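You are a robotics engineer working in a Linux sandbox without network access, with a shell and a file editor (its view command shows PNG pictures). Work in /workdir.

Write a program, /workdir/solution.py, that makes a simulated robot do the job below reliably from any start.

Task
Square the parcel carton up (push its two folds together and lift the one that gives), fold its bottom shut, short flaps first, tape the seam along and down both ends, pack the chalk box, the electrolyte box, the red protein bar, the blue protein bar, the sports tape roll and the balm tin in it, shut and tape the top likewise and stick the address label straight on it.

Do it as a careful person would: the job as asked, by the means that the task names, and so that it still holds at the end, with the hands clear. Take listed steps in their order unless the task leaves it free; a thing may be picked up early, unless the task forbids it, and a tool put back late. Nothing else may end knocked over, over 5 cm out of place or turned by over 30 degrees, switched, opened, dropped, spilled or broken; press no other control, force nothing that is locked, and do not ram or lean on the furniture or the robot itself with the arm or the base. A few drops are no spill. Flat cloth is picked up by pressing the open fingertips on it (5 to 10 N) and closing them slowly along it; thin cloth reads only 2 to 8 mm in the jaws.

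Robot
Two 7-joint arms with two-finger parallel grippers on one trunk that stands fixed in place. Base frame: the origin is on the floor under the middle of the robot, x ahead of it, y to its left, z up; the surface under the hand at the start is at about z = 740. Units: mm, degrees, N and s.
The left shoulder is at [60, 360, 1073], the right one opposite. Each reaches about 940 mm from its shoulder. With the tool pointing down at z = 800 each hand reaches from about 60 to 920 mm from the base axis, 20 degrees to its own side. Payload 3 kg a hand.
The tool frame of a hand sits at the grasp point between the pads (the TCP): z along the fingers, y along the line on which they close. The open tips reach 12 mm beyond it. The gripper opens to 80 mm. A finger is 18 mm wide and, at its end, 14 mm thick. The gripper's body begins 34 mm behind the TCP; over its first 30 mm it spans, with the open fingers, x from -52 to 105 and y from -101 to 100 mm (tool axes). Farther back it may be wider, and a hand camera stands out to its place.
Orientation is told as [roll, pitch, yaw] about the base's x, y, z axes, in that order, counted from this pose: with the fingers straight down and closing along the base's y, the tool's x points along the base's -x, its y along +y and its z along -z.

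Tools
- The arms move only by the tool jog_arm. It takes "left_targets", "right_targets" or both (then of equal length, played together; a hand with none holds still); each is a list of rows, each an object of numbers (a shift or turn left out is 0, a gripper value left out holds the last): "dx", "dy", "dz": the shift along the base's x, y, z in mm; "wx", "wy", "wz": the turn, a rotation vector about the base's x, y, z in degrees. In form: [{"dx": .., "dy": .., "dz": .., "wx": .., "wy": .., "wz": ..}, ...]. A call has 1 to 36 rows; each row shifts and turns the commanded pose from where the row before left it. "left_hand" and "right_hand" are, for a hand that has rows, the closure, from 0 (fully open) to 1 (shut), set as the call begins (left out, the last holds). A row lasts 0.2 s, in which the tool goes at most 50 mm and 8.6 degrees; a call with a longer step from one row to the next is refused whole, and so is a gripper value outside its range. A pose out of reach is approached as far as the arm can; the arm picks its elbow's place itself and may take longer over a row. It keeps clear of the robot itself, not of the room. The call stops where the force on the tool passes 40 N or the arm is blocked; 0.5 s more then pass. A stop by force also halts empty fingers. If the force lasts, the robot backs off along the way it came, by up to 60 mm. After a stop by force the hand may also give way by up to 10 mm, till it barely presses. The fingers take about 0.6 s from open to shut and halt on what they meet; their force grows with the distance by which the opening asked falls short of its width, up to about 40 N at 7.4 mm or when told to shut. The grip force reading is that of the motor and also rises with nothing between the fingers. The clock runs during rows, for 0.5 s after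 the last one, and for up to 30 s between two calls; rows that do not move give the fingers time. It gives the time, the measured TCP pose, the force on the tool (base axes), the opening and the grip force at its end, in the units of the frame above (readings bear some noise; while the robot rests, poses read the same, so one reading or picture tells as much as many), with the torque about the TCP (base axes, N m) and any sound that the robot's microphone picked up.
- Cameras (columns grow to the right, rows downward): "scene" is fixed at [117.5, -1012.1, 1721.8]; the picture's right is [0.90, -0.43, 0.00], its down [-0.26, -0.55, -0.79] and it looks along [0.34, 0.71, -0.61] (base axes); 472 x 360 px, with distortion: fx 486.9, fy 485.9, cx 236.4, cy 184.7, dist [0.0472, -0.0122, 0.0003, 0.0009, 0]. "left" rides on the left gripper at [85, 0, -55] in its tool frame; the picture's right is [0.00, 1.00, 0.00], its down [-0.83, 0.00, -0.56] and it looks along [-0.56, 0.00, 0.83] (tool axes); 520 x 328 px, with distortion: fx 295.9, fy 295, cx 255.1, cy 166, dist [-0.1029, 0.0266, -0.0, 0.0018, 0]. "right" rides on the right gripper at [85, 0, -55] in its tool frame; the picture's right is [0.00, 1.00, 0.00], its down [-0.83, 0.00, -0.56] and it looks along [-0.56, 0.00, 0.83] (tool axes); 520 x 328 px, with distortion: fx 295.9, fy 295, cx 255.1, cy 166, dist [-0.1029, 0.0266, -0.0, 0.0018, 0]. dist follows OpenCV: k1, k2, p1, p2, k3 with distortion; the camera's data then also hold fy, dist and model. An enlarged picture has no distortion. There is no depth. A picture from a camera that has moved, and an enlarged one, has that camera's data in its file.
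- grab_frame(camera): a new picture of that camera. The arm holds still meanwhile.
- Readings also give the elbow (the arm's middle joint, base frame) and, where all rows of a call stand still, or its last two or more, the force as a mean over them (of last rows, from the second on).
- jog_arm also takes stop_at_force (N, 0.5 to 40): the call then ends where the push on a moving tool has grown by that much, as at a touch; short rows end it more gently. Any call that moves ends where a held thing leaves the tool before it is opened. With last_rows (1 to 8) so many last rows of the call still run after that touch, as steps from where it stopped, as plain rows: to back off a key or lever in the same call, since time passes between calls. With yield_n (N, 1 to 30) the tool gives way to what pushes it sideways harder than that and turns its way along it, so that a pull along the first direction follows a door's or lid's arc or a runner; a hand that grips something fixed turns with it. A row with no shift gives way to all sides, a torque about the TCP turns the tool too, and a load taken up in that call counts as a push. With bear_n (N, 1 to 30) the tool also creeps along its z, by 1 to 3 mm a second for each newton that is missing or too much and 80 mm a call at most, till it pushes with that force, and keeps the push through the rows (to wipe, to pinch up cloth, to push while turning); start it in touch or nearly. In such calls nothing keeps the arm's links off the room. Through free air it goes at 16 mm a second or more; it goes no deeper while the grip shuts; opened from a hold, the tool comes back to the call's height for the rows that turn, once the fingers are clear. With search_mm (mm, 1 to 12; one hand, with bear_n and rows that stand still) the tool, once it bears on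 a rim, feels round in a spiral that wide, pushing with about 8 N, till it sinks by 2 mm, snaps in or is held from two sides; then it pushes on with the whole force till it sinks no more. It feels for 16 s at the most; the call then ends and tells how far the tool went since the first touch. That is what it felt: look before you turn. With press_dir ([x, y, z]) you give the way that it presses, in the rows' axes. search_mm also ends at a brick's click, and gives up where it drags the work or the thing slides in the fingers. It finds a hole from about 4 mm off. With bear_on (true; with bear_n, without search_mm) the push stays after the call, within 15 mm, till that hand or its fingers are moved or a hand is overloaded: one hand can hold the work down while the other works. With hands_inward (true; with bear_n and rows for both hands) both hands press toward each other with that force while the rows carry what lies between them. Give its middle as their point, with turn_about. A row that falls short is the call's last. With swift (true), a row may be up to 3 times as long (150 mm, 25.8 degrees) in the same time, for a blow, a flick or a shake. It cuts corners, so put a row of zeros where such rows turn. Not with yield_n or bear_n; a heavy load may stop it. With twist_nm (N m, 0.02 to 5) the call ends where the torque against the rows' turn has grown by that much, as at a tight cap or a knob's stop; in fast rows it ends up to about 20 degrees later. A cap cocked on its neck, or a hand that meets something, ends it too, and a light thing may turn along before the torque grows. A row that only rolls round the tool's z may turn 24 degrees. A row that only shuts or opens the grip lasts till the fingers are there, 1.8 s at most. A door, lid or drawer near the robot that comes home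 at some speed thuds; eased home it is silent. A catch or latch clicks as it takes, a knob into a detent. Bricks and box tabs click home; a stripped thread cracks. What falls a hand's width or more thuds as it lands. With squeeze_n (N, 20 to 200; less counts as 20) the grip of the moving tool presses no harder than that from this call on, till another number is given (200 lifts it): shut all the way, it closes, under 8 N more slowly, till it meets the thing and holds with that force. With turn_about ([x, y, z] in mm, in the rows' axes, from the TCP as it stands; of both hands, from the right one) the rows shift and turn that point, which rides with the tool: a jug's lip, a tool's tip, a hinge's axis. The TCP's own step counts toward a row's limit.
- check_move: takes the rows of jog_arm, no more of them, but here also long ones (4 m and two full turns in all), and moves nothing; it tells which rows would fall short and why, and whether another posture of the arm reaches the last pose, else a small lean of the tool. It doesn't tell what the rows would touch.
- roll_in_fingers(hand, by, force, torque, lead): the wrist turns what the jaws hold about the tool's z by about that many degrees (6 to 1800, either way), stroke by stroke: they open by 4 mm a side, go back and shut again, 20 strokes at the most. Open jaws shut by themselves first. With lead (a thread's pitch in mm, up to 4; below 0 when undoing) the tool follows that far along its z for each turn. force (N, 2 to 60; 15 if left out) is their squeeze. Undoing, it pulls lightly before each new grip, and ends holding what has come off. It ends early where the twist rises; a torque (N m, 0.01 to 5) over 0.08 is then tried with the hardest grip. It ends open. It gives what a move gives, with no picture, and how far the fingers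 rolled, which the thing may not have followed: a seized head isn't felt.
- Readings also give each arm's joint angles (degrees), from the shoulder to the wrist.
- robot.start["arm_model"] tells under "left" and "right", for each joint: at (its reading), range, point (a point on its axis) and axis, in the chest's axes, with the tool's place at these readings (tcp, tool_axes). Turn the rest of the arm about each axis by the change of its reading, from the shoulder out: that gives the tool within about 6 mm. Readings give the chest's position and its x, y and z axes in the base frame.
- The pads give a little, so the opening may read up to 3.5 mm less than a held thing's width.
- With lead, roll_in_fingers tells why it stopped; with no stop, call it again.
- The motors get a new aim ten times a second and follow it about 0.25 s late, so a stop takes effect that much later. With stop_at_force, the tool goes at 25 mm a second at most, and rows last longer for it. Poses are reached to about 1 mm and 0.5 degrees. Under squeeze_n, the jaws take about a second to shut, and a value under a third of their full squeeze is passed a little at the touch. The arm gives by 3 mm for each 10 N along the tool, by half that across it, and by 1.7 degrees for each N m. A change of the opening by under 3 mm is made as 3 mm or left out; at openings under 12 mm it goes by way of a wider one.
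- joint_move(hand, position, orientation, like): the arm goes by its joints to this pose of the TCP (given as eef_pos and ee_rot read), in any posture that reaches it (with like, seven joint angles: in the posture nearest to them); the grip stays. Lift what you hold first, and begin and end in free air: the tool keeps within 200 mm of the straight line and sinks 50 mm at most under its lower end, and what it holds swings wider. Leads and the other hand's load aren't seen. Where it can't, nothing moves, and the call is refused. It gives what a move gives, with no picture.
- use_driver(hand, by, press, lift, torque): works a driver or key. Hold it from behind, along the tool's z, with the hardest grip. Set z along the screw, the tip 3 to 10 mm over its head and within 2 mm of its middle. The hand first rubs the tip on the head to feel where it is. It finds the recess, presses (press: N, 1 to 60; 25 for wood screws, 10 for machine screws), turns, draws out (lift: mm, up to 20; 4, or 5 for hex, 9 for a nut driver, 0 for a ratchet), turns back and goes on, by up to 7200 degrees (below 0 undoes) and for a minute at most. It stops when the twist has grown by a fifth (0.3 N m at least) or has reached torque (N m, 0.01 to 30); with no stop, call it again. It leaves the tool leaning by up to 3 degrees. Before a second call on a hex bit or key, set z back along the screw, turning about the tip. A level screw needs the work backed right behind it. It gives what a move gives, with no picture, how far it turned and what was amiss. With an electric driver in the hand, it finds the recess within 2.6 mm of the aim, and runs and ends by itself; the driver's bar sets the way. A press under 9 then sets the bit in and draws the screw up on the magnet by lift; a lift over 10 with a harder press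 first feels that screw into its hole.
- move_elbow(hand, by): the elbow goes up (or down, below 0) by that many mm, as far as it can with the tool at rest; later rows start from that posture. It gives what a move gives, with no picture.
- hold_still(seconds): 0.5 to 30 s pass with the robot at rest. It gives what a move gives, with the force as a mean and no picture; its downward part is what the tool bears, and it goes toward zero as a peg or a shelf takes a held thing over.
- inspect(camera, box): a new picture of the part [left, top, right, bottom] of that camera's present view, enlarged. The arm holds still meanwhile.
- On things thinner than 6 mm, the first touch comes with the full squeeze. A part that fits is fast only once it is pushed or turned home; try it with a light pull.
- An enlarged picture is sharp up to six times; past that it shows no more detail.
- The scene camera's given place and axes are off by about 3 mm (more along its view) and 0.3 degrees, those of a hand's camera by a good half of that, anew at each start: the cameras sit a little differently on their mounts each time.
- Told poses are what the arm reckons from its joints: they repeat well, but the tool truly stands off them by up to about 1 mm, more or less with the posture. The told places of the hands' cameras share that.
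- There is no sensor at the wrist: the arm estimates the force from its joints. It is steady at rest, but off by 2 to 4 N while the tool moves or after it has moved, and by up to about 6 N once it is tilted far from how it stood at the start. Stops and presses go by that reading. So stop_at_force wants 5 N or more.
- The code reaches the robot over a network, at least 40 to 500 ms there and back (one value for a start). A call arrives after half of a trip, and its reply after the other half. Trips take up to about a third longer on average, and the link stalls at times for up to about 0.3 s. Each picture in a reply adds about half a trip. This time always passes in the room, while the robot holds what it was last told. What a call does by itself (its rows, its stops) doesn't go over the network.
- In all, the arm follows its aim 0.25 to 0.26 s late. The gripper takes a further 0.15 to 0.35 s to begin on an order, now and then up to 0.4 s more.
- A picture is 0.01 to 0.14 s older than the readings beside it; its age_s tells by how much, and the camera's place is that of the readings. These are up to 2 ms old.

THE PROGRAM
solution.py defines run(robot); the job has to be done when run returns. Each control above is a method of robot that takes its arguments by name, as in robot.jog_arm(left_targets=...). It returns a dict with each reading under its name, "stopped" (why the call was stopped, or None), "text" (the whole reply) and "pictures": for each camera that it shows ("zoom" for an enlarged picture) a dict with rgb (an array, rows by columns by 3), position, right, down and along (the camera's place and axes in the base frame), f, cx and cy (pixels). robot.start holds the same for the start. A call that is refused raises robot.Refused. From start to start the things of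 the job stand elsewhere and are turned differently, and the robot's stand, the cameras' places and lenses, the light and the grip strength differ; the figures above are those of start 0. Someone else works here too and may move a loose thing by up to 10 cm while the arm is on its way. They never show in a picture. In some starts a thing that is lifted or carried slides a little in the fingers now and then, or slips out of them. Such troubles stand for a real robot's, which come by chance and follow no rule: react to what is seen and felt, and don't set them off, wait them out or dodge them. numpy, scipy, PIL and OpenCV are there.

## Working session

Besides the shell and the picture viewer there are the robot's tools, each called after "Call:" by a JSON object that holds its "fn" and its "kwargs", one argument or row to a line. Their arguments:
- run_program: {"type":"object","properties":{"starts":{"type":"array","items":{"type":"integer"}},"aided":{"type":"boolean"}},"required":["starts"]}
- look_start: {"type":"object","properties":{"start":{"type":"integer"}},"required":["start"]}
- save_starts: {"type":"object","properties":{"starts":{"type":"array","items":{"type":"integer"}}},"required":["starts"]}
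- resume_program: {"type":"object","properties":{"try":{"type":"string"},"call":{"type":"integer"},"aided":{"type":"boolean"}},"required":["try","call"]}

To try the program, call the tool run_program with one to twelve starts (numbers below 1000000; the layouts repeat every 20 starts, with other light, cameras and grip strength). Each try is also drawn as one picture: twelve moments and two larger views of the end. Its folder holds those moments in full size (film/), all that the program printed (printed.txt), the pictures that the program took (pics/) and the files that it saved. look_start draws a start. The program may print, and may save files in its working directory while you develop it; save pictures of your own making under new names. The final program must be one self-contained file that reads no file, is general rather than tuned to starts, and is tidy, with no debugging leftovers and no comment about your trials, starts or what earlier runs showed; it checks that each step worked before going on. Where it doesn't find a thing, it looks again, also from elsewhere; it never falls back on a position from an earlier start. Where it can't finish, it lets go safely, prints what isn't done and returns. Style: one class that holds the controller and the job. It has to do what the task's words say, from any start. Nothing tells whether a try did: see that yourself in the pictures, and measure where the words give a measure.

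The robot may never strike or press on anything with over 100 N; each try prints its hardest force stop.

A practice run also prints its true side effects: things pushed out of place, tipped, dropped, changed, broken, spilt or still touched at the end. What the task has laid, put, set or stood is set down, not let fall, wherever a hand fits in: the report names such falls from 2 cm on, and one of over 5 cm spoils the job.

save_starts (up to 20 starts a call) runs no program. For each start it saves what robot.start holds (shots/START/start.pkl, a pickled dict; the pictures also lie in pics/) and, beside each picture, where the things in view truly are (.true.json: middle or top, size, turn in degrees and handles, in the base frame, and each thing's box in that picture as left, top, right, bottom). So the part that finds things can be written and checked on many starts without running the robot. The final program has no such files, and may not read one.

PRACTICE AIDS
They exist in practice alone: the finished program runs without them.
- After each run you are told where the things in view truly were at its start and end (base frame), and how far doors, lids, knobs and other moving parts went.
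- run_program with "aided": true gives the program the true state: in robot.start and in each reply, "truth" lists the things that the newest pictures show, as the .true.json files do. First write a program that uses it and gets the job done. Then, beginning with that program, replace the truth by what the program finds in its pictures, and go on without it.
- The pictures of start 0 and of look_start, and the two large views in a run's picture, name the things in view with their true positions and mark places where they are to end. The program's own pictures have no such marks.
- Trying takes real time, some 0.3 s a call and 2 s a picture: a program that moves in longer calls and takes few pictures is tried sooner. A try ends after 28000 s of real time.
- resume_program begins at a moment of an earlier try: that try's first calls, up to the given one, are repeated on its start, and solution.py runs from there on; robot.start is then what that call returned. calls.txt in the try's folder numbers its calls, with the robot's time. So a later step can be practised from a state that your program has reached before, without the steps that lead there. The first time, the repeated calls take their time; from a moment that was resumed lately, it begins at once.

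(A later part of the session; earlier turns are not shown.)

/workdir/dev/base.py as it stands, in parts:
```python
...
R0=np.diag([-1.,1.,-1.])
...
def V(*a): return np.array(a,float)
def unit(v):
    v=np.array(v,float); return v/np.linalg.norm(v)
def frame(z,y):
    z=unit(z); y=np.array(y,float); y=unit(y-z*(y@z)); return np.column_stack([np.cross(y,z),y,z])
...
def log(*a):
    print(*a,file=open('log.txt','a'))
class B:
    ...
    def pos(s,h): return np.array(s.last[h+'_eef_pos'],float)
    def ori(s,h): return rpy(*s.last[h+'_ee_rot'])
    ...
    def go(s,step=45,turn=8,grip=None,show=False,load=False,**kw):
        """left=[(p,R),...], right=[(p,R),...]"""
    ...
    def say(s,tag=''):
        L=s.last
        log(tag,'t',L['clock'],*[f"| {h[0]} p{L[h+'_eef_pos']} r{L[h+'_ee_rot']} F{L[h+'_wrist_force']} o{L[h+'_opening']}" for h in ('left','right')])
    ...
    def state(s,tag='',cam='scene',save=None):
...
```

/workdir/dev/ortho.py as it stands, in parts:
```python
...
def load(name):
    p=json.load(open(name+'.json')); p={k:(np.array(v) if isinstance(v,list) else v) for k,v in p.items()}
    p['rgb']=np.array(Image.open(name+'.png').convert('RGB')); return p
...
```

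```bash
cd /workdir; cat dev/kin.py; cat dev/ortho.py; cat dev/mont.py; cat dev/last.sh
```

```text
import numpy as np, pickle
from scipy.spatial.transform import Rotation as Rot
def _exp(a,t):
    K=np.array([[0,-a[2],a[1]],[a[2],0,-a[0]],[-a[1],a[0],0]]); return np.eye(3)+np.sin(t)*K+(1-np.cos(t))*K@K
class Arm:
    def __init__(s,m,chest):
        s.at=np.radians(m['at']); s.lo,s.hi=np.radians(m['range']).T
        s.pt=np.array(m['point'])+chest; s.ax=np.array(m['axis']); s.ax/=np.linalg.norm(s.ax,axis=1)[:,None]
        s.tcp=np.array(m['tcp'])+chest; s.R=Rot.from_matrix(np.array(m['tool_axes']).T).as_matrix()
    def fk(s,q):
        R=np.eye(3); t=np.zeros(3); P=[];A=[]
        for i in range(7):
            P.append(R@s.pt[i]+t); A.append(R@s.ax[i])
            E=_exp(s.ax[i],q[i]-s.at[i]); t=t+R@(s.pt[i]-E@s.pt[i]); R=R@E
        return R@s.tcp+t,R@s.R,np.array(P),np.array(A)
    def ik(s,p,R,q,it=40,null=0.15):
        q=q.copy(); mid=(s.lo+s.hi)/2; half=(s.hi-s.lo)/2
        for k in range(it):
            x,Q,P,A=s.fk(q)
            e=np.r_[(p-x)/300,Rot.from_matrix(R@Q.T).as_rotvec()]
            J=np.vstack([np.cross(A,x-P).T/300,A.T])
            Ji=J.T@np.linalg.inv(J@J.T+1e-3*np.eye(6))
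            g=-((q-mid)/half)**5
            dq=Ji@e+(null*(np.eye(7)-Ji@J)@g if k<it-6 else 0)
            dq*=min(1,0.4/max(1e-9,abs(dq).max()))
            q=np.clip(q+dq,s.lo,s.hi)
        x,Q,P,A=s.fk(q)
        return q,np.linalg.norm(p-x)+np.degrees(Rot.from_matrix(R@Q.T).magnitude())
    def margin(s,q): return np.degrees(np.minimum(q-s.lo,s.hi-q))
    def track(s,path,q=None,it=8):
        q=s.at.copy() if q is None else q; out=[]; err=0
        p,R,_,_=s.fk(q)
        for p1,R1 in path:
            rv=Rot.from_matrix(R1@R.T).as_rotvec(); n=int(max(1,np.linalg.norm(p1-p)/60,np.linalg.norm(rv)/0.25))
            for i in range(1,n+1):
                q,e=s.ik(p+(p1-p)*i/n,Rot.from_rotvec(rv*i/n).as_matrix()@R,q,it=it if i<n else 20)
            out.append((q,e)); p,R=p1,R1
        return out
d=pickle.load(open('/workdir/shots/0/start.pkl','rb'))
ARM={h:Arm(d['arm_model'][h],np.array([0,0,1073.])) for h in ('left','right')}
def show(h,path,q=None,tag=''):
    A=ARM[h]; out=A.track(path,q)
    for q,e in out: print(tag,np.degrees(q).round().astype(int),'err %.0f'%e,'margin %.0f'%A.margin(q).min(),'elbow',A.fk(q)[2][3].round(),'wrist',A.fk(q)[2][4].round())
    return out[-1][0]
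def bexp(a,t):
    K=np.array([[0,-a[2],a[1]],[a[2],0,-a[0]],[-a[1],a[0],0]])
    return np.eye(3)+np.sin(t)[:,None,None]*K+(1-np.cos(t))[:,None,None]*(K@K)
def bfk(s,q):
    n=len(q); R=np.tile(np.eye(3),(n,1,1)); t=np.zeros((n,3)); P=[];A=[]
    for i in range(7):
        P.append(R@s.pt[i]+t); A.append(R@s.ax[i])
        E=bexp(s.ax[i],q[:,i]-s.at[i]); t=t+np.einsum('nij,nj->ni',R,s.pt[i]-E@s.pt[i]); R=R@E
    return R@s.tcp+t,R@s.R,np.stack(P,1),np.stack(A,1)
def bik(s,p,R,q,it=12,null=0.2):
    mid=(s.lo+s.hi)/2; half=(s.hi-s.lo)/2
    for k in range(it+1):
        x,Q,P,A=bfk(s,q)
        e=np.hstack([(p-x)/300,Rot.from_matrix(R@Q.transpose(0,2,1)).as_rotvec()])
        if k==it: break
        J=np.concatenate([np.cross(A,x[:,None]-P)/300,A],2).transpose(0,2,1)
        Ji=J.transpose(0,2,1)@np.linalg.inv(J@J.transpose(0,2,1)+1e-3*np.eye(6))
        dq=(Ji@e[...,None])[...,0]
        if k<it-3:
            g=np.exp(-(q-s.lo)/0.3)-np.exp(-(s.hi-q)/0.3)
            dq+=null*((np.eye(7)-Ji@J)@g[...,None])[...,0]
        dq*=np.minimum(1,0.4/np.maximum(1e-9,abs(dq).max(1)))[:,None]
        q=np.clip(q+dq,s.lo,s.hi)
    return q,np.linalg.norm(e[:,:3],axis=1)*300+np.degrees(np.linalg.norm(e[:,3:],axis=1)),P
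def best(h,path,n=60,seed=0,upright=True):
    """best smallest joint margin (deg) along the path over postures"""
    s=ARM[h]; q=np.random.default_rng(seed).uniform(s.lo*0.7,s.hi*0.7,(n,7))
    q[:,0]*=0.5; q[:,2]*=0.5
    q,e,P=bik(s,*path[0],q,it=40); p,R=path[0]
    m=np.full(n,99.); qs=[]
    for p1,R1 in path:
        rv=Rot.from_matrix(R1@R.T).as_rotvec(); k=int(max(1,np.linalg.norm(p1-p)/70,np.linalg.norm(rv)/0.3))
        for i in range(1,k+1):
            q,e,P=bik(s,p+(p1-p)*i/k,Rot.from_rotvec(rv*i/k).as_matrix()@R,q,it=7)
            mm=np.degrees(np.minimum(q-s.lo,s.hi-q)).min(1)-np.maximum(0,e-1)
            mm=np.where(P[:,3,2]<(1100 if upright else 900),mm-50,mm)
            m=np.minimum(m,mm)
        qs.append(q); p,R=p1,R1
    i=m.argmax(); return m[i],np.degrees([q[i] for q in qs]).round().astype(int)
import numpy as np, cv2, json
from PIL import Image
def load(name):
    p=json.load(open(name+'.json')); p={k:(np.array(v) if isinstance(v,list) else v) for k,v in p.items()}
    p['rgb']=np.array(Image.open(name+'.png').convert('RGB')); return p
def project(p,P):
    d=np.asarray(P,float)-p['position']; z=d@p['along']; x=d@p['right']/z; y=d@p['down']/z
    if 'dist' in p:
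        k1,k2,p1,p2,k3=p['dist']; r2=x*x+y*y; g=1+r2*(k1+r2*(k2+r2*k3))
        x,y=x*g+2*p1*x*y+p2*(r2+2*x*x), y*g+p1*(r2+2*y*y)+2*p2*x*y
    return np.stack([p['cx']+p['f']*x,p['cy']+p.get('fy',p['f'])*y],-1)
def ortho(p,o,u,v,ur,vr,s=4,grid=10):
    U,W=np.meshgrid(np.arange(ur[0],ur[1],1/s),np.arange(vr[1],vr[0],-1/s))
    uv=project(p,np.array(o)+U[...,None]*np.array(u)+W[...,None]*np.array(v)).astype(np.float32)
    im=cv2.remap(p['rgb'],uv[...,0],uv[...,1],cv2.INTER_CUBIC)
    im=(255*(im/255.)**0.7).astype(np.uint8)
    if grid:
        ov=im.copy()
        for g in range(int(np.ceil(ur[0]/grid))*grid,int(ur[1]),grid):
            cv2.line(ov,(int((g-ur[0])*s),0),(int((g-ur[0])*s),im.shape[0]),(0,255,0),1)
        for g in range(int(np.ceil(vr[0]/grid))*grid,int(vr[1]),grid):
            cv2.line(ov,(0,int((vr[1]-g)*s)),(im.shape[1],int((vr[1]-g)*s)),(0,255,0),1)
        im=cv2.addWeighted(im,0.8,ov,0.2,0)
        for g in range(int(np.ceil(ur[0]/grid/2))*grid*2,int(ur[1]),2*grid): cv2.putText(im,str(g),(int((g-ur[0])*s),10),0,0.35,(255,255,0))
        for g in range(int(np.ceil(vr[0]/grid/2))*grid*2,int(vr[1]),2*grid): cv2.putText(im,str(g),(0,int((vr[1]-g)*s)),0,0.35,(255,255,0))
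    return im
import sys
from PIL import Image, ImageDraw
# mont.py out cols scale [-r] files...
out,cols,scale=sys.argv[1],int(sys.argv[2]),float(sys.argv[3]); fs=sys.argv[4:]
rot=False
if fs[0]=='-r': rot=True; fs=fs[1:]
ims=[Image.open(f).convert('RGB') for f in fs]
if rot: ims=[i.rotate(180) for i in ims]
ims=[i.resize((int(i.width*scale),int(i.height*scale)),Image.LANCZOS) for i in ims]
w=max(i.width for i in ims); h=max(i.height for i in ims)
M=Image.new('RGB',(w*cols,h*((len(ims)+cols-1)//cols)))
for k,(i,f) in enumerate(zip(ims,fs)):
    M.paste(i,((k%cols)*w,(k//cols)*h)); ImageDraw.Draw(M).text(((k%cols)*w+3,(k//cols)*h+2),f.split('/')[-1][:-4],fill=(255,255,0))
M.save(out)
#!/bin/bash
ls -d /workdir/runs/*/ | sort -V | tail -1
```

```bash
cd /workdir; ls runs/024_start2 runs/024_start2/*/ | head -80; cat runs/024_start2/calls.txt | tail -20; cat runs/024_start2/log.txt; ls shots/2 shots/2/pics; cat shots/2/pics/*scene.true.json | head -150
```

```text
runs/024_start2:
calls.txt
film
film.png
log.txt
pics
printed.txt
solution.py
u0.png
u1.png
u2.png
u3.png
u4.png
u5.png

runs/024_start2/film/:
00_0s.png
01_6s.png
02_18s.png
03_24s.png
04_31s.png
05_34s.png
06_39s.png
07_41s.png
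08_43s.png
09_48s.png
10_52s.png
11_52s.png

runs/024_start2/pics/:
024_scene.json
024_scene.png
025_scene.json
025_scene.png
027_scene.json
027_scene.png
029_scene.json
029_scene.png
031_scene.json
031_scene.png
033_scene.json
033_scene.png
035_scene.json
035_scene.png
037_scene.json
037_scene.png
12 23.8 s grab_frame
13 27.9 s jog_arm
14 28.0 s grab_frame
15 31.5 s jog_arm
16 31.6 s grab_frame
17 34.4 s jog_arm
18 34.5 s grab_frame
19 34.6 s grab_frame
20 38.7 s jog_arm
21 38.8 s grab_frame
22 41.1 s jog_arm
23 41.1 s grab_frame
24 42.7 s jog_arm
25 42.8 s grab_frame
26 47.5 s jog_arm
27 47.6 s grab_frame
28 49.9 s jog_arm
29 50.0 s grab_frame
30 51.9 s jog_arm
31 52.0 s grab_frame
start c [640.0, 1.0, 742.0] -90.0 0 kw=112.8 lw=67.2 FL [-3, -4, 1] FR [0, 2, 0]
beside c [640.0, 1.0, 742.0] -90.0 0 lw=67.2 rw=67.2 FL [-2, -3, 2] FR [0, -1, 0]
 t 38.7 | l p[640.1, 103.5, 851.8] r[0.4, 79.8, 90.5] F[-1.6, -2.9, 2.5] o48.0 | r p[640.6, -205.5, 855.3] r[0.4, 80.2, -89.3] F[-0.4, -0.6, 0.2] o48.2
pressed c [641.0, 0.0, 742.0] -90.0 0 kw=114.0 lw=66.0 rw=66.0 FL [-6, 7, 7] FR [-2, -13, 0]
lifted c [639.0, -34.0, 771.0] -90.0 1 kw=95.9 lw=84.1 rw=84.1 FL [-2, 3, -1] FR [0, -6, -3]
turned c [528.0, 0.0, 875.0] -89.0 74 kw=100.7 lw=79.3 rw=79.3 FL [-2, 0, 2] FR [-2, -4, -2]
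 t 47.5 | l p[635.2, 118.4, 917.9] r[88.9, 6.4, 170.0] F[-1.9, 0.2, 2.1] o48.0 | r p[635.0, -154.9, 917.1] r[-88.8, 5.7, -170.0] F[-1.8, -4.4, -2.5] o48.2
[9.7, 41.4, -7.8, 103.2, 87.4, 96.8, 118.9] [20.2, 44.1, -24.8, 103.3, 92.5, 107.4, 118.8]
down c [519.0, 3.0, 877.0] -87.0 90 kw=102.7 lw=77.3 rw=77.3 FL [-2, 2, 7] FR [-2, -5, 18]
stands c [518.0, 4.0, 876.0] -87.0 90 kw=102.7 lw=77.3 rw=77.3 FL [-2, -5, 1] FR [-1, 3, 15]
shots/2:
pics
start.pkl

shots/2/pics:
000_left.json
000_left.png
000_left.true.json
000_right.json
000_right.png
000_right.true.json
000_scene.json
000_scene.png
000_scene.true.json
{"time_s": 0.0, "things": [{"name": "parcel carton", "centre": [638.0, 65.0, 742.0], "size": [240.0, 101.0, 4.0], "yaw": -90.0, "tilt": 0, "foot_top_z": [740.0, 743.0]}, {"name": "chalk box", "centre": [781.0, 230.0, 757.0], "size": [70.0, 50.0, 34.0], "yaw": -137.0, "tilt": 0, "foot_top_z": [740.0, 774.0], "box": [141, 101, 170, 130]}, {"name": "parcel carton inside", "top": [593.0, 65.0, 828.0], "size": [228.0, 158.0], "yaw": -90.0}, {"name": "electrolyte box", "centre": [664.0, 394.0, 753.0], "size": [82.0, 46.0, 26.0], "yaw": -116.0, "tilt": 0, "foot_top_z": [740.0, 766.0], "box": [82, 138, 116, 165]}, {"name": "red protein bar", "centre": [500.0, 233.0, 749.0], "size": [90.0, 32.0, 19.0], "yaw": -135.0, "tilt": 0, "foot_top_z": [740.0, 759.0], "box": [135, 191, 164, 223]}, {"name": "blue protein bar", "centre": [462.0, 345.0, 749.0], "size": [90.0, 32.0, 19.0], "yaw": 85.0, "tilt": 0, "foot_top_z": [740.0, 759.0], "box": [92, 211, 128, 226]}, {"name": "sports tape roll", "centre": [777.0, 352.0, 752.0], "size": [52.0, 52.0, 25.0], "yaw": -139.0, "tilt": 0, "foot_top_z": [740.0, 765.0], "box": [106, 106, 127, 125]}, {"name": "balm tin", "centre": [608.0, 276.0, 751.0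], "size": [52.0, 52.0, 22.0], "yaw": 174.0, "tilt": 0, "foot_top_z": [740.0, 762.0], "box": [127, 162, 147, 180]}, {"name": "address label", "centre": [713.0, -465.0, 815.0], "size": [76.0, 114.0, 0.0], "yaw": -90.0, "tilt": 0, "foot_top_z": [814.0, 816.0], "box": [378, 119, 406, 158]}, {"name": "red tape gun", "centre": [637.0, -306.0, 769.0], "size": [307.0, 125.0, 58.0], "yaw": 2.0, "tilt": 0, "foot_top_z": [740.0, 798.0], "handles": [[544.0, -326.0, 769.0]], "box": [326, 176, 345, 204]}, {"name": "parcel carton back wall", "centre": [638.0, -105.0, 752.0], "moves": "turns", "axis": [-1.0, 0.0, 0.0], "pivot": [638.0, -225.0, 750.0], "now": 178.0, "shut_open": [90.0, 0.0], "box": [223, 147, 286, 182]}, {"name": "parcel carton back top flap", "centre": [732.0, -105.0, 752.0], "handles": [[767.0, -105.0, 752.0]], "moves": "turns", "axis": [0.0, 1.0, 0.0], "pivot": [689.0, -105.0, 752.0], "now": 0.0, "shut_open": [90.0, 0.0], "box": [226, 121, 282, 149]}, {"name": "parcel carton back bottom flap", "centre": [544.0, -105.0, 752.0], "handles": [[509.0, -144.0, 752.0]], "moves": "turns", "axis": [0.0, -1.0, 0.0], "pivot": [587.0, -105.0, 752.0], "now": 0.0, "shut_open": [90.0, 0.0], "box": [224, 181, 303, 211]}, {"name": "label feeder", "centre": [739.0, -465.0, 777.0], "size": [120.0, 118.0, 75.0], "yaw": -90.0, "tilt": 0, "foot_top_z": [740.0, 815.0], "box": [372, 110, 413, 152]}, {"name": "parcel carton front top flap", "centre": [732.0, 65.0, 742.0], "handles": [[767.0, 65.0, 742.0]], "moves": "turns", "axis": [0.0, -1.0, 0.0], "pivot": [689.0, 65.0, 742.0], "now": 0.0, "shut_open": [90.0, 0.0], "box": [172, 120, 227, 149]}, {"name": "parcel carton front bottom flap", "centre": [544.0, 65.0, 742.0], "handles": [[509.0, 104.0, 742.0]], "moves": "turns", "axis": [0.0, 1.0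, 0.0], "pivot": [587.0, 65.0, 742.0], "now": 0.0, "shut_open": [90.0, 0.0], "box": [167, 181, 245, 210]}]}
```

View /workdir/start0/pics/000_scene.png

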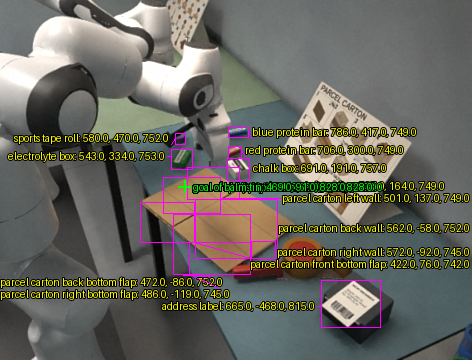

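View /workdir/runs/024_start2/film.png

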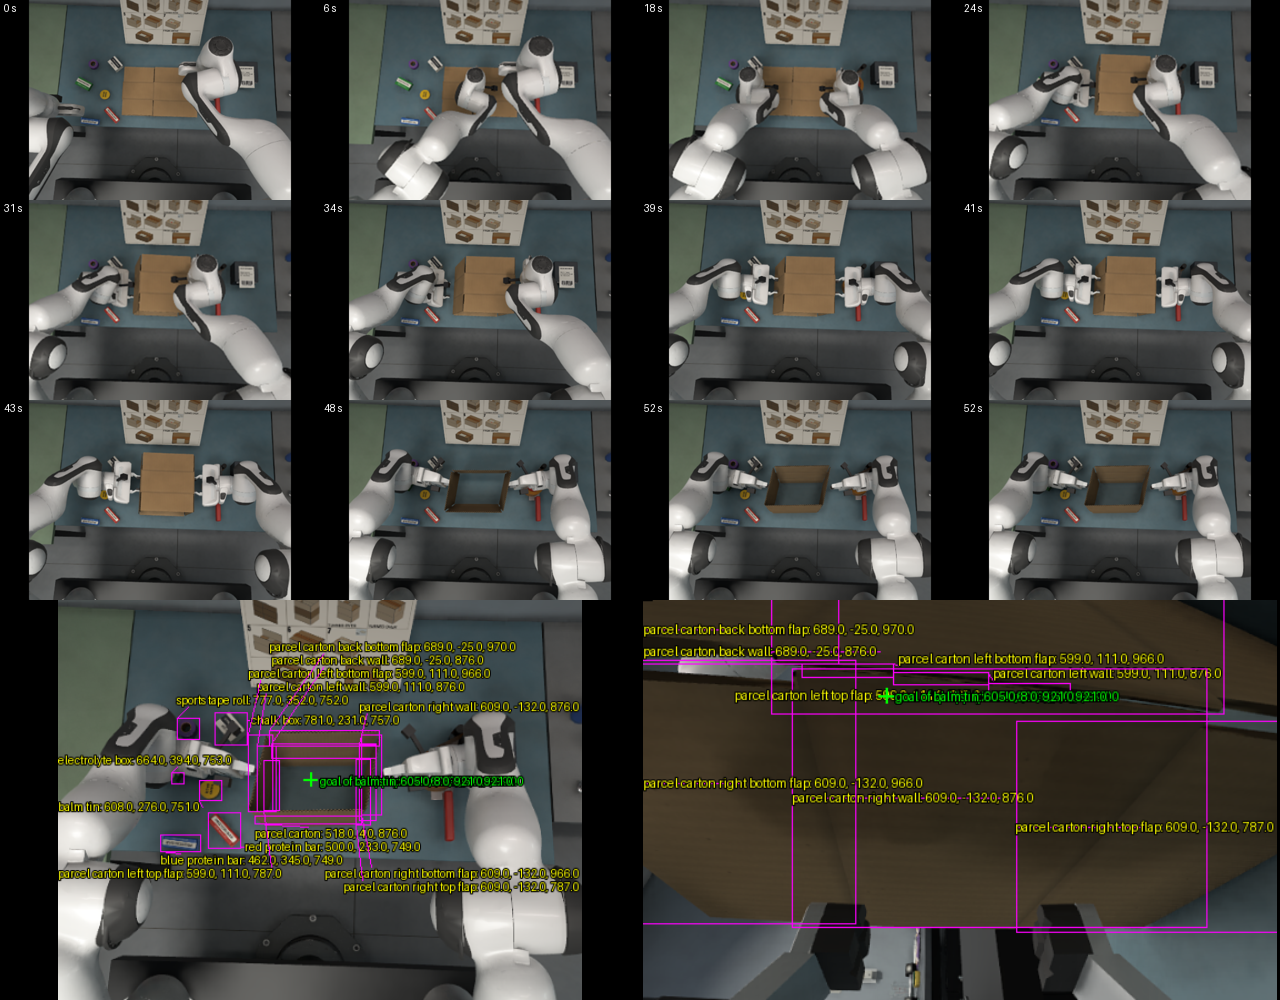

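```bash
cd /workdir; python3 - <<'E'
import json,glob
import numpy as np
for n in range(20):
    T={}
    for f in glob.glob(f'shots/{n}/pics/*.true.json'):
        for t in json.load(open(f))['things']: T[t['name']]=t
    s=json.load(open(f'shots/{n}/pics/000_scene.json'))
    c=T['parcel carton']; 
    e=np.array([np.cos(np.radians(c['yaw'])),np.sin(np.radians(c['yaw']))])
    fc=np.array(c['centre'][:2])+85*e
    g=T.get('red tape gun',{}); l=T.get('address label',{})
    its=[T[k]['centre'][:2] for k in ['chalk box','electrolyte box','red protein bar','blue protein bar','sports tape roll','balm tin'] if k in T]
    print(n,'flat',fc.round(),c['yaw'],'gun',g.get('centre',[0,0])[:2],g.get('yaw'),'lab',l.get('centre',[0,0])[:2],l.get('yaw'),'cam',np.round(s['position']),[tuple(int(x) for x in i) for i in its])
E
```

```text
0 flat [536.  23.] -73.0 gun [0, 0] None lab [665.0, -468.0] -75.0 cam [  118. -1012.  1722.] [(691, 191), (543, 334), (706, 300), (786, 417), (580, 470), (642, 392)]
1 flat [546. -82.] -90.0 gun [530.0, -363.0] -13.0 lab [0, 0] None cam [ 338.  779. 1401.] [(511, 180), (708, 193), (404, 189), (753, 55), (513, 303), (510, 398)]
2 flat [638. -20.] -90.0 gun [637.0, -306.0] 2.0 lab [713.0, -465.0] -90.0 cam [ 381.  -22. 1877.] [(781, 230), (664, 394), (500, 233), (462, 345), (777, 352), (608, 276)]
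3 flat [615. -64.] -81.0 gun [0, 0] None lab [641.0, -514.0] -85.0 cam [ -27. -720. 1382.] [(758, 235), (404, 171), (363, 53), (512, 212), (477, 374), (559, 391)]
4 flat [488. -20.] -90.0 gun [0, 0] None lab [563.0, -465.0] -90.0 cam [ 264. -777. 1496.] [(519, 475), (626, 402), (570, 239), (410, 431), (677, 268), (513, 369)]
5 flat [611. -55.] -96.0 gun [0, 0] None lab [633.0, -514.0] -107.0 cam [ 168. -803. 1397.] [(808, 212), (538, 422), (535, 228), (708, 267), (645, 424), (727, 390)]
6 flat [438. -20.] -90.0 gun [0, 0] None lab [513.0, -465.0] -90.0 cam [  100. -1072.  1647.] [(661, 186), (588, 417), (304, 367), (439, 227), (598, 275), (440, 392)]
7 flat [460.  28.] -87.0 gun [0, 0] None lab [458.0, -406.0] -94.0 cam [ 225.  282. 1855.] [(623, 224), (390, 329), (302, 433), (395, 511), (633, 379), (520, 412)]
8 flat [622. -46.] -117.0 gun [0, 0] None lab [794.0, -465.0] -93.0 cam [  251. -1012.  1772.] [(561, 460), (722, 309), (549, 341), (822, 171), (732, 475), (500, 251)]
9 flat [438.  30.] -90.0 gun [0, 0] None lab [513.0, -415.0] -90.0 cam [ 189. -672. 1539.] [(640, 169), (589, 455), (308, 375), (417, 302), (390, 461), (529, 316)]
10 flat [588. -70.] -90.0 gun [587.0, -356.0] 2.0 lab [663.0, -515.0] -90.0 cam [ 240. -660. 1609.] [(784, 39), (683, 218), (449, 349), (548, 220), (573, 413), (742, 323)]
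11 flat [ 511. -137.] -77.0 gun [0, 0] None lab [570.0, -622.0] -68.0 cam [ 261. -922. 1527.] [(649, 121), (674, 249), (470, 218), (731, 18), (417, 349), (555, 301)]
12 flat [601. -47.] -81.0 gun [0, 0] None lab [777.0, -462.0] -122.0 cam [ 145. -692. 1522.] [(737, 275), (505, 341), (508, 217), (616, 245), (565, 428), (877, 270)]
13 flat [398. -26.] -85.0 gun [0, 0] None lab [549.0, -471.0] -87.0 cam [ 231. -726. 1596.] [(428, 339), (609, -71), (468, 274), (556, 387), (416, 454), (301, 271)]
14 flat [513.  46.] -75.0 gun [613.0, -200.0] -5.0 lab [562.0, -397.0] -70.0 cam [-161. 1186. 2122.] [(382, 434), (708, 189), (738, 461), (533, 369), (433, 574), (542, 520)]
15 flat [596. -98.] -58.0 gun [673.0, -353.0] 3.0 lab [545.0, -510.0] -111.0 cam [ 448. -818. 1530.] [(803, 107), (591, 251), (687, 169), (665, 428), (441, 266), (491, 371)]
16 flat [488. -20.] -90.0 gun [0, 0] None lab [563.0, -465.0] -90.0 cam [-285.  984. 2152.] [(370, 416), (720, 254), (347, 294), (645, 397), (460, 467), (559, 424)]
17 flat [533.  14.] -93.0 gun [0, 0] None lab [645.0, -463.0] -73.0 cam [ 255.   96. 1932.] [(700, 521), (640, 416), (500, 342), (442, 434), (656, 265), (532, 481)]
18 flat [542.  56.] -83.0 gun [0, 0] None lab [691.0, -513.0] -108.0 cam [ -223. -1320.  1910.] [(754, 200), (747, 308), (758, 43), (461, 391), (568, 330), (664, 421)]
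19 flat [547.  29.] -79.0 gun [0, 0] None lab [655.0, -490.0] -85.0 cam [  96. -774. 1437.] [(749, 205), (423, 409), (402, 268), (639, 383), (336, 393), (533, 442)]
```

```bash
cd /workdir; cat >> dev/base.py <<'E'
def hinge(T,name):
    t=T['parcel carton '+name]; return V(*t['pivot']),V(*t['axis'])
def fold_short(b,h,P,inw,side,amax=135,off=28):
    """P: middle of the hinge, inw: inward direction, side: direction away from the camera"""
    R=frame(-Z,np.cross(Z,side))
    def at(a,out=0):
        r=np.interp(a,[0,70,135],[65,60,42]); t=np.radians(a)
        p=P+r*(Z*np.cos(t)+inw*np.sin(t))+(2+out)*(Z*np.sin(t)-inw*np.cos(t))
        return p-inw*14*np.clip((90-a)/10,-1,1)+Z*12+side*off,R
    b.go(**{h:[(at(0,20)[0]+Z*60,R),at(0,20)]},grip={h:1.0})
    for a0,a1 in ((0,45),(45,90),(90,amax)):
        b.go(**{h:[at(a) for a in np.linspace(a0,a1,6)]},step=10); b.state(f'a{a1}')
    b.go(**{h:(at(amax)[0]+Z*150,R)},step=20); b.state('up')
E
cat > dev/e1.py <<'E'
def run(robot):
    b=B(robot)
    b.go(left=(b.pos('left')+V(0,40,120),None),right=(b.pos('right')+V(0,-40,120),None))
    b.go(left=(V(550,330,1100),R0),right=(V(550,-330,1100),R0))
    T=b.state('start',save='f0')
    for k,t in T.items():
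        if 'carton' in k: log(k,{a:v for a,v in t.items() if a not in('name','box')})
    Pl,ax=hinge(T,'left bottom flap'); Pr,_=hinge(T,'right bottom flap')
    e=unit(Pr-Pl); n=np.cross(Z,e)
    inw=unit(np.cross(Z,ax)); inw*=np.sign(inw@e); side=np.cross(Z,inw)
    fold_short(b,'left',Pl,inw,side)
    b.go(left=(V(550,330,1100),R0)); T=b.state('one',save='f1')
    Pr,ax=hinge(T,'right bottom flap'); inw=unit(np.cross(Z,ax)); inw*=np.sign(inw@e); side=np.cross(Z,inw)
    fold_short(b,'right',Pr,-inw,side)
    b.go(right=(V(550,-330,1100),R0)); T=b.state('two',save='f2')
    for k,t in T.items():
        if 'carton' in k: log(k,{a:v for a,v in t.items() if a not in('name','box')})
E
cat dev/base.py dev/e1.py > solution.py
```

```text
(no output)
```

Call:
{"fn": "resume_program", "kwargs": {
  "try": "024_start2",
  "call": 31,
  "aided": true
}}

```text
start 2: the program ran to its end; ended at 84 s after 25 calls; force stops 4, the hardest at 53 N; side effects: none; picture: runs/025_start2/film.png
truly, at the start (base frame, mm): parcel carton middle [638.0, 65.0, 742.0], turned -90.0 degrees; chalk box middle [781.0, 230.0, 757.0], turned -137.0 degrees; parcel carton inside top [593.0, 65.0, 828.0], turned -90.0 degrees; electrolyte box middle [664.0, 394.0, 753.0], turned -116.0 degrees; red protein bar middle [500.0, 233.0, 749.0], turned -135.0 degrees; blue protein bar middle [462.0, 345.0, 749.0], turned 85.0 degrees; sports tape roll middle [777.0, 352.0, 752.0], turned -139.0 degrees; balm tin middle [608.0, 276.0, 751.0], turned 174.0 degrees; address label middle [713.0, -465.0, 815.0], turned -90.0 degrees; red tape gun middle [637.0, -306.0, 769.0], turned 2.0 degrees; parcel carton back wall middle [638.0, -105.0, 752.0], turned to 178.0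 degrees (shut 90.0, open 0.0); parcel carton back top flap middle [732.0, -105.0, 752.0], turned to 0.0 degrees (shut 90.0, open 0.0); parcel carton back bottom flap middle [544.0, -105.0, 752.0], turned to 0.0 degrees (shut 90.0, open 0.0); label feeder middle [739.0, -465.0, 777.0], turned -90.0 degrees; parcel carton front top flap middle [732.0, 65.0, 742.0], turned to 0.0 degrees (shut 90.0, open 0.0); parcel carton front bottom flap middle [544.0, 65.0, 742.0], turned to 0.0 degrees (shut 90.0, open 0.0)
truly, at the end (base frame, mm): parcel carton middle [550.0, -5.0, 876.0], turned -94.0 degrees; chalk box middle [781.0, 231.0, 757.0], turned -138.0 degrees; parcel carton inside top [636.0, -12.0, 921.0], turned -94.0 degrees; electrolyte box middle [664.0, 394.0, 753.0], turned -116.0 degrees; red protein bar middle [500.0, 233.0, 749.0], turned -135.0 degrees; blue protein bar middle [462.0, 345.0, 749.0], turned 85.0 degrees; sports tape roll middle [777.0, 352.0, 752.0], turned -139.0 degrees; balm tin middle [608.0, 276.0, 751.0], turned 174.0 degrees; address label middle [713.0, -465.0, 815.0], turned -90.0 degrees; parcel carton right bottom flap middle [628.0, -128.0, 964.0], turned to 20.2 degrees (shut 90.0, open 0.0); parcel carton left bottom flap middle [644.0, 95.0, 966.0], turned to 7.0 degrees (shut 90.0, open 0.0); parcel carton right wall middle [625.0, -143.0, 876.0], turned to 83.5 degrees (shut 90.0, open 0.0); parcel carton left wall middle [645.0, 100.0, 876.0], turned to 83.5 degrees (shut 90.0, open 0.0); parcel carton front bottom flap middle [549.0, -5.0, 970.0], turned to -1.4 degrees (shut 90.0, open 0.0); red tape gun middle [640.0, -347.0, 769.0], turned 2.0 degrees; parcel carton back bottom flap middle [721.0, -38.0, 970.0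], turned to -1.4 degrees (shut 90.0, open 0.0)
truly, parts that move: parcel carton back wall turns from 90 (shut) to 0 (open) degrees: 178 at the start, 95.5 to 178 on the way, 96.5 at the end; parcel carton back top flap turns from 90 (shut) to 0 (open) degrees: 0 at the start, 0 to 1.4 on the way, 0.3 at the end; parcel carton back bottom flap turns from 90 (shut) to 0 (open) degrees: 0 at the start, -1.4 to 0 on the way, -1.4 at the end; parcel carton front top flap turns from 90 (shut) to 0 (open) degrees: 0 at the start, 0 to 0 on the way, 0 at the end; parcel carton front bottom flap turns from 90 (shut) to 0 (open) degrees: 0 at the start, -1.4 to 0 on the way, -1.4 at the end; parcel carton left wall turns from 90 (shut) to 0 (open) degrees: 67.2 at the start, 66 to 84.1 on the way, 83.5 at the end; parcel carton left bottom flap turns from 90 (shut) to 0 (open) degrees: 0 at the start, 0 to 9.1 on the way, 7 at the end; parcel carton left top flap turns from 90 (shut) to 0 (open) degrees: 0 at the start, 0 to 0 on the way, 0 at the end
```

```bash
cd /workdir; cut -c1-330 runs/025_start2/log.txt
```

```text
start c [518.0, 4.0, 876.0] -87.0 90 lw=77.3 rw=77.3 FL [-1, 0, 0] FR [1, 1, 1]
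parcel carton {'centre': [518.0, 4.0, 876.0], 'size': [240.0, 101.0, 4.0], 'yaw': -87.0, 'tilt': 90, 'foot_top_z': [826.0, 927.0]}
parcel carton inside {'top': [605.0, 8.0, 921.0], 'size': [228.0, 158.0], 'yaw': -87.0}
parcel carton right bottom flap {'centre': [609.0, -132.0, 966.0], 'handles': [[582.0, -128.0, 1001.0]], 'moves': 'turns', 'axis': [-0.98, 0.17, 0.0], 'pivot': [609.0, -132.0, 923.0], 'now': 0.0, 'shut_open': [90.0, 0.0]}
parcel carton left bottom flap {'centre': [599.0, 111.0, 966.0], 'handles': [[625.0, 106.0, 1001.0]], 'moves': 'turns', 'axis': [0.98, -0.17, 0.0], 'pivot': [599.0, 111.0, 923.0], 'now': 0.0, 'shut_open': [90.0, 0.0]}
parcel carton right wall {'centre': [609.0, -132.0, 876.0], 'moves': 'turns', 'axis': [0.0, 0.0, 1.0], 'pivot': [526.0, -116.0, 876.0], 'now': 77.3, 'shut_open': [90.0, 0.0]}
parcel carton left wall {'centre': [599.0, 111.0, 876.0], 'moves': 'turns', 'axis': [0.0, 0.0, 1.0], 'pivot': [682.0, 95.0, 876.0], 'now': 77.3, 'shut_open': [90.0, 0.0]}
parcel carton front bottom flap {'centre': [518.0, 4.0, 970.0], 'handles': [[516.0, 43.0, 1005.0]], 'moves': 'turns', 'axis': [-0.05, 1.0, 0.0], 'pivot': [518.0, 4.0, 927.0], 'now': -0.0, 'shut_open': [90.0, 0.0]}
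parcel carton back bottom flap {'centre': [689.0, -25.0, 970.0], 'handles': [[691.0, -64.0, 1005.0]], 'moves': 'turns', 'axis': [0.05, -1.0, 0.0], 'pivot': [689.0, -25.0, 927.0], 'now': 0.0, 'shut_open': [90.0, 0.0]}
a45 c [512.0, -38.0, 876.0] -87.0 90 kw=107.3 lbf=1.9 lw=72.7 FL [0, 1, 0] FR [1, 1, 0]
STOPPED stopped in row 6 (left hand): the force on the tool passed its limit at 48 N (the readings are from after the stop); the commanded pose is now the measured one
a90 c [513.0, -55.0, 876.0] -87.0 90 fbf=-1.2 kw=107.0 lbf=6.0 lw=73.0 FL [0, 1, 4] FR [2, 0, 0]
STOPPED stopped in row 5 (left hand): the force on the tool passed its limit at 53 N (the readings are from after the stop); the commanded pose is now the measured one
a135 c [510.0, -58.0, 876.0] -87.0 90 fbf=-1.4 kw=106.7 lbf=8.7 lw=73.3 FL [0, -1, 5] FR [1, 0, 0]
up c [510.0, -58.0, 876.0] -87.0 90 fbf=-1.4 kw=106.7 lbf=7.9 lw=73.3 rw=73.3 FL [0, 0, -1] FR [1, 1, 0]
one c [510.0, -58.0, 876.0] -87.0 90 fbf=-1.4 kw=106.7 lbf=7.9 rw=73.3 FL [0, 0, -1] FR [2, 1, -1]
a45 c [515.0, -20.0, 876.0] -82.0 90 fbf=-1.4 ktf=0.6 kw=106.6 lbf=7.9 rbf=1.8 FL [0, 1, 0] FR [0, -2, 0]
STOPPED stopped in row 6 (right hand): the force on the tool passed its limit at 48 N (the readings are from after the stop); the commanded pose is now the measured one
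a90 c [520.0, -6.0, 876.0] -79.0 90 fbf=-1.3 kbf=-1.2 ktf=1.3 kw=107.3 lbf=7.7 rbf=5.3 FL [0, 0, -1] FR [1, -1, 3]
STOPPED stopped in row 5 (right hand): the force on the tool passed its limit at 42 N (the readings are from after the stop); the commanded pose is now the measured one
a135 c [550.0, -7.0, 878.0] -95.0 90 fbf=-1.4 kbf=-1.4 ktf=0.3 kw=95.6 lbf=7.0 rbf=24.5 FL [0, 0, -1] FR [1, 1, 4]
up c [550.0, -5.0, 876.0] -94.0 90 fbf=-1.4 kbf=-1.4 ktf=0.3 kw=96.5 lbf=7.0 rbf=20.2 FL [1, 0, -2] FR [1, 0, 0]
two c [550.0, -5.0, 876.0] -94.0 90 fbf=-1.4 kbf=-1.4 lbf=7.0 lw=83.5 rbf=20.2 FL [1, -1, 0] FR [0, 1, 0]
parcel carton {'centre': [550.0, -5.0, 876.0], 'size': [240.0, 101.0, 4.0], 'yaw': -94.0, 'tilt': 90, 'foot_top_z': [826.0, 927.0]}
parcel carton inside {'top': [636.0, -12.0, 921.0], 'size': [228.0, 158.0], 'yaw': -94.0}
parcel carton right bottom flap {'centre': [628.0, -128.0, 964.0], 'handles': [[603.0, -111.0, 996.0]], 'moves': 'turns', 'axis': [-0.98, 0.19, 0.0], 'pivot': [625.0, -143.0, 923.0], 'now': 20.2, 'shut_open': [90.0, 0.0]}
parcel carton left bottom flap {'centre': [644.0, 95.0, 966.0], 'handles': [[670.0, 86.0, 1001.0]], 'moves': 'turns', 'axis': [0.98, -0.19, 0.0], 'pivot': [645.0, 100.0, 923.0], 'now': 7.0, 'shut_open': [90.0, 0.0]}
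parcel carton left wall {'centre': [645.0, 100.0, 876.0], 'moves': 'turns', 'axis': [0.0, 0.0, 1.0], 'pivot': [728.0, 82.0, 876.0], 'now': 83.5, 'shut_open': [90.0, 0.0]}
parcel carton front bottom flap {'centre': [549.0, -5.0, 970.0], 'handles': [[551.0, 34.0, 1005.0]], 'moves': 'turns', 'axis': [0.08, 1.0, 0.0], 'pivot': [550.0, -5.0, 927.0], 'now': -1.4, 'shut_open': [90.0, 0.0]}
parcel carton back bottom flap {'centre': [721.0, -38.0, 970.0], 'handles': [[719.0, -77.0, 1005.0]], 'moves': 'turns', 'axis': [-0.08, -1.0, 0.0], 'pivot': [720.0, -37.0, 927.0], 'now': -1.4, 'shut_open': [90.0, 0.0]}
parcel carton right top flap {'centre': [625.0, -143.0, 787.0], 'handles': [[625.0, -143.0, 752.0]], 'moves': 'turns', 'axis': [0.98, -0.19, 0.0], 'pivot': [625.0, -143.0, 830.0], 'now': -0.0, 'shut_open': [90.0, 0.0]}
```

View /workdir/runs/025_start2/film.png

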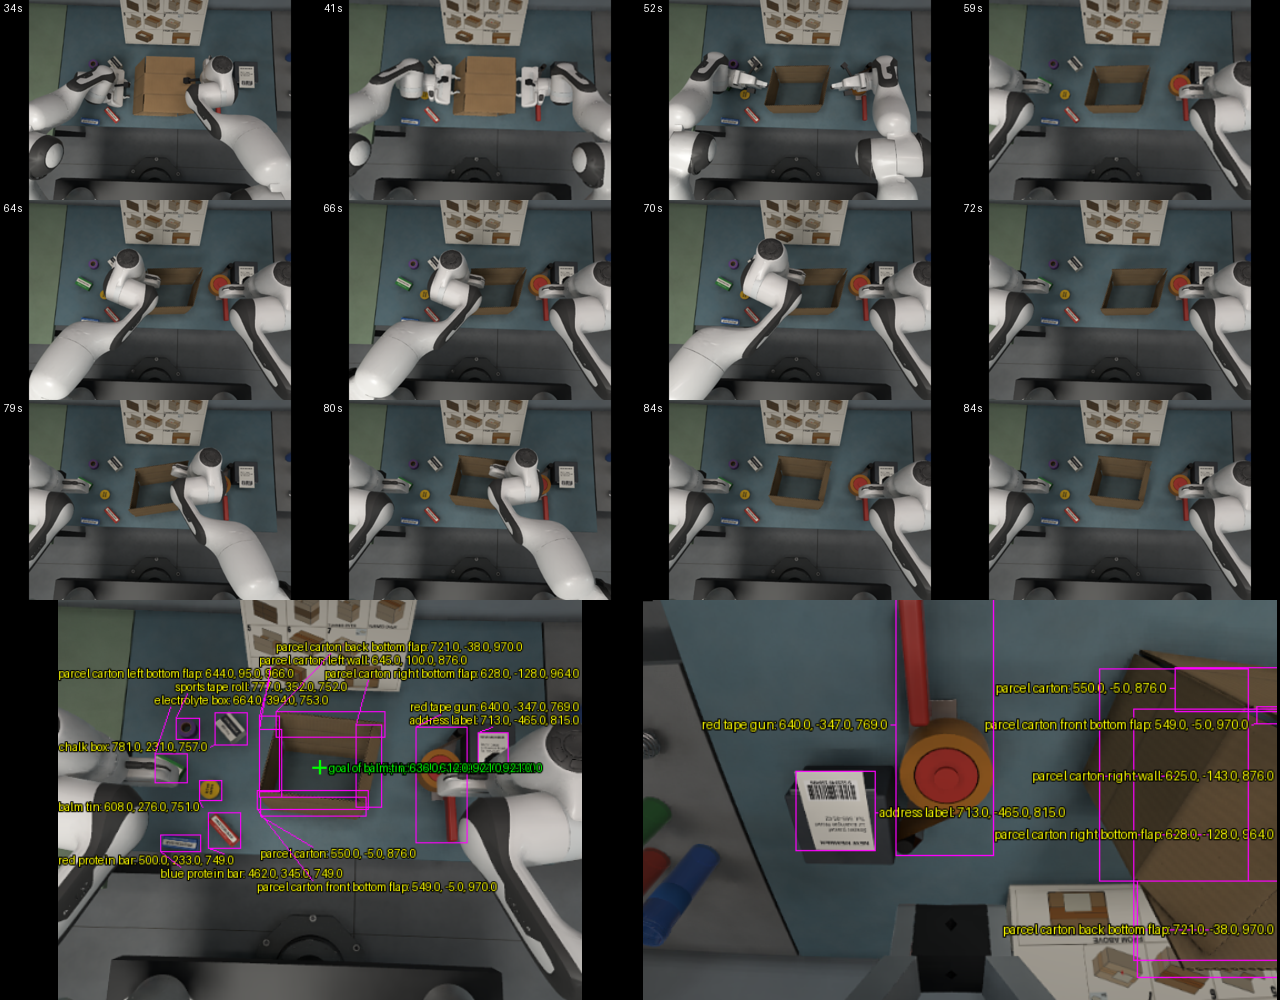

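```bash
cd /workdir
cat > dev/e1.py <<'E'
def run(robot):
    b=B(robot)
    T=b.state('start')
    P={'left':hinge(T,'left bottom flap')[0],'right':hinge(T,'right bottom flap')[0]}
    e=unit(P['right']-P['left']); I={'left':e,'right':-e}
    lam=np.radians(45); RR={}
    for h in P:
        z=I[h]*np.sin(lam)-Z*np.cos(lam)
        RR[h]=frame(z,b.ori(h)[:,1]); log(h,b.ori(h).round(2),RR[h].round(2))
    def at(h,a,out=0):
        r=np.interp(a,[0,70,135],[70,60,45]); t=np.radians(a); R=RR[h]; inw=I[h]
        nrm=Z*np.sin(t)-inw*np.cos(t)
        p=P[h]+r*(Z*np.cos(t)+inw*np.sin(t))+(2+out)*nrm
        yy=R[:,1]*np.sign(R[:,1]@Z)
        return p+yy*14*np.clip((a-45)/10,-1,1)-R[:,2]*12-R[:,0]*10,R
    b.go(**{h:[(b.pos(h)-I[h]*10+Z*70,None),at(h,0,25)] for h in P},grip={h:1.0 for h in P})
    b.state('ready',save='f0'); b.say()
    a0=0
    for a1 in (10,20,30,45,60,75,90):
        b.go(**{h:[at(h,a) for a in np.linspace(a0,a1,4)] for h in P},step=10,load=True); b.state(f'a{a1}',save=f'f{a1}'); a0=a1
        if b.last['stopped']: break
    log(b.last['left_joint angles'],b.last['right_joint angles'])
    b.go(**{h:(b.cmd[h][0]+Z*90-I[h]*50,None) for h in P},step=15); b.state('off',save='g0')
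    robot.hold_still(seconds=5); b.state('off')
E
cat dev/base.py dev/e1.py > solution.py
```

```text
(no output)
```

Call:
{"fn": "resume_program", "kwargs": {
  "try": "024_start2",
  "call": 31,
  "aided": true
}}

```text
start 2: the program ran to its end; ended at 68 s after 17 calls; force stops 1, the hardest at 55 N; side effects: none; picture: runs/026_start2/film.png
truly, at the start (base frame, mm): parcel carton middle [638.0, 65.0, 742.0], turned -90.0 degrees; chalk box middle [781.0, 230.0, 757.0], turned -137.0 degrees; parcel carton inside top [593.0, 65.0, 828.0], turned -90.0 degrees; electrolyte box middle [664.0, 394.0, 753.0], turned -116.0 degrees; red protein bar middle [500.0, 233.0, 749.0], turned -135.0 degrees; blue protein bar middle [462.0, 345.0, 749.0], turned 85.0 degrees; sports tape roll middle [777.0, 352.0, 752.0], turned -139.0 degrees; balm tin middle [608.0, 276.0, 751.0], turned 174.0 degrees; address label middle [713.0, -465.0, 815.0], turned -90.0 degrees; red tape gun middle [637.0, -306.0, 769.0], turned 2.0 degrees; parcel carton back wall middle [638.0, -105.0, 752.0], turned to 178.0 degrees (shut 90.0, open 0.0); parcel carton back top flap middle [732.0, -105.0, 752.0], turned to 0.0 degrees (shut 90.0, open 0.0); parcel carton back bottom flap middle [544.0, -105.0, 752.0], turned to 0.0 degrees (shut 90.0, open 0.0); label feeder middle [739.0, -465.0, 777.0], turned -90.0 degrees; parcel carton front top flap middle [732.0, 65.0, 742.0], turned to 0.0 degrees (shut 90.0, open 0.0); parcel carton front bottom flap middle [544.0, 65.0, 742.0], turned to 0.0 degrees (shut 90.0, open 0.0)
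truly, at the end (base frame, mm): parcel carton middle [519.0, 5.0, 876.0], turned -87.0 degrees; chalk box middle [781.0, 231.0, 757.0], turned -138.0 degrees; parcel carton inside top [606.0, 9.0, 921.0], turned -87.0 degrees; electrolyte box middle [664.0, 394.0, 753.0], turned -116.0 degrees; red protein bar middle [500.0, 233.0, 749.0], turned -135.0 degrees; blue protein bar middle [462.0, 345.0, 749.0], turned 85.0 degrees; sports tape roll middle [777.0, 352.0, 752.0], turned -139.0 degrees; balm tin middle [608.0, 276.0, 751.0], turned 174.0 degrees; parcel carton right bottom flap middle [611.0, -131.0, 966.0], turned to 0.0 degrees (shut 90.0, open 0.0); parcel carton left bottom flap middle [599.0, 111.0, 966.0], turned to 1.5 degrees (shut 90.0, open 0.0); parcel carton right wall middle [611.0, -131.0, 876.0], turned to 77.1 degrees (shut 90.0, open 0.0); parcel carton left wall middle [599.0, 112.0, 876.0], turned to 77.1 degrees (shut 90.0, open 0.0); parcel carton right top flap middle [611.0, -131.0, 787.0], turned to 0.0 degrees (shut 90.0, open 0.0); parcel carton left top flap middle [599.0, 112.0, 787.0], turned to 0.0 degrees (shut 90.0, open 0.0); parcel carton back bottom flap middle [691.0, -24.0, 970.0], turned to 0.0 degrees (shut 90.0, open 0.0); parcel carton back wall middle [691.0, -24.0, 876.0], turned to 102.9 degrees (shut 90.0, open 0.0)
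truly, parts that move: parcel carton back wall turns from 90 (shut) to 0 (open) degrees: 178 at the start, 102.7 to 178 on the way, 102.9 at the end; parcel carton back top flap turns from 90 (shut) to 0 (open) degrees: 0 at the start, 0 to 0 on the way, 0 at the end; parcel carton back bottom flap turns from 90 (shut) to 0 (open) degrees: 0 at the start, 0 to 0 on the way, 0 at the end; parcel carton front top flap turns from 90 (shut) to 0 (open) degrees: 0 at the start, 0 to 0 on the way, 0 at the end; parcel carton front bottom flap turns from 90 (shut) to 0 (open) degrees: 0 at the start, 0 to 0 on the way, 0 at the end; parcel carton left wall turns from 90 (shut) to 0 (open) degrees: 77.3 at the start, 77.1 to 77.3 on the way, 77.1 at the end; parcel carton right wall turns from 90 (shut) to 0 (open) degrees: 77.3 at the start, 77.1 to 77.3 on the way, 77.1 at the end; parcel carton right bottom flap turns from 90 (shut) to 0 (open) degrees: 0 at the start, 0 to 0 on the way, 0 at the end
```

```bash
cd /workdir; cut -c1-330 $(dev/last.sh)/log.txt
```

```text
start c [518.0, 4.0, 876.0] -87.0 90 kw=102.7 lw=77.3 rw=77.3 FL [-2, -5, 1] FR [0, 3, 15]
left [[ 0.98 -0.11 -0.17]
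 [-0.17  0.   -0.98]
 [ 0.11  0.99 -0.02]] [[ 0.99 -0.13  0.03]
 [-0.07 -0.7  -0.71]
 [ 0.11  0.7  -0.71]]
right [[ 0.98  0.13 -0.17]
 [ 0.18 -0.04  0.98]
 [ 0.12 -0.99 -0.07]] [[ 0.98  0.2  -0.03]
 [ 0.16 -0.69  0.71]
 [ 0.12 -0.7  -0.71]]
ready c [518.0, 4.0, 876.0] -87.0 90 kw=102.7 lw=77.3 rw=77.3 FL [-2, -2, 2] FR [0, 0, -3]
 t 53.8 | l p[633.2, 153.3, 931.9] r[89.0, 6.4, 170.1] F[-2.4, -1.8, 2.5] o0.0 | r p[634.1, -191.2, 930.8] r[-88.9, 5.9, -170.1] F[0.0, 0.2, -3.2] o0.0
a10 c [518.0, 4.0, 876.0] -87.0 90 kw=102.7 lw=77.3 rw=77.3 FL [-3, -3, 1] FR [0, -2, -2]
a20 c [518.0, 4.0, 876.0] -87.0 90 kw=102.7 lw=77.3 rw=77.3 FL [-2, -1, 2] FR [0, -1, -1]
a30 c [518.0, 4.0, 876.0] -87.0 90 kw=102.7 lw=77.3 rw=77.3 FL [-2, -3, 3] FR [-1, -3, 0]
a45 c [521.0, 5.0, 876.0] -87.0 90 kw=102.7 lbf=1.0 lw=77.3 rw=77.3 FL [-6, 33, 9] FR [0, -37, 4]
STOPPED stopped in row 3 (left hand): the force on the tool passed its limit at 55 N (the readings are from after the stop); the commanded pose is now the measured one
a60 c [520.0, 5.0, 876.0] -87.0 90 kw=102.8 lbf=1.4 lw=77.2 rw=77.2 FL [-3, -2, 2] FR [-1, -1, -1]
[14.5, 41.4, -13.7, 103.4, 90.5, 99.0, 118.6] [17.3, 41.7, -20.6, 105.1, 91.7, 103.5, 118.4]
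off c [519.0, 5.0, 876.0] -87.0 90 kw=102.9 lbf=1.5 lw=77.1 rw=77.1 FL [-2, -2, 2] FR [-1, 0, -1]
off c [519.0, 5.0, 876.0] -87.0 90 kw=102.9 lbf=1.5 lw=77.1 rw=77.1 FL [-2, -2, 2] FR [-1, 0, -1]
```

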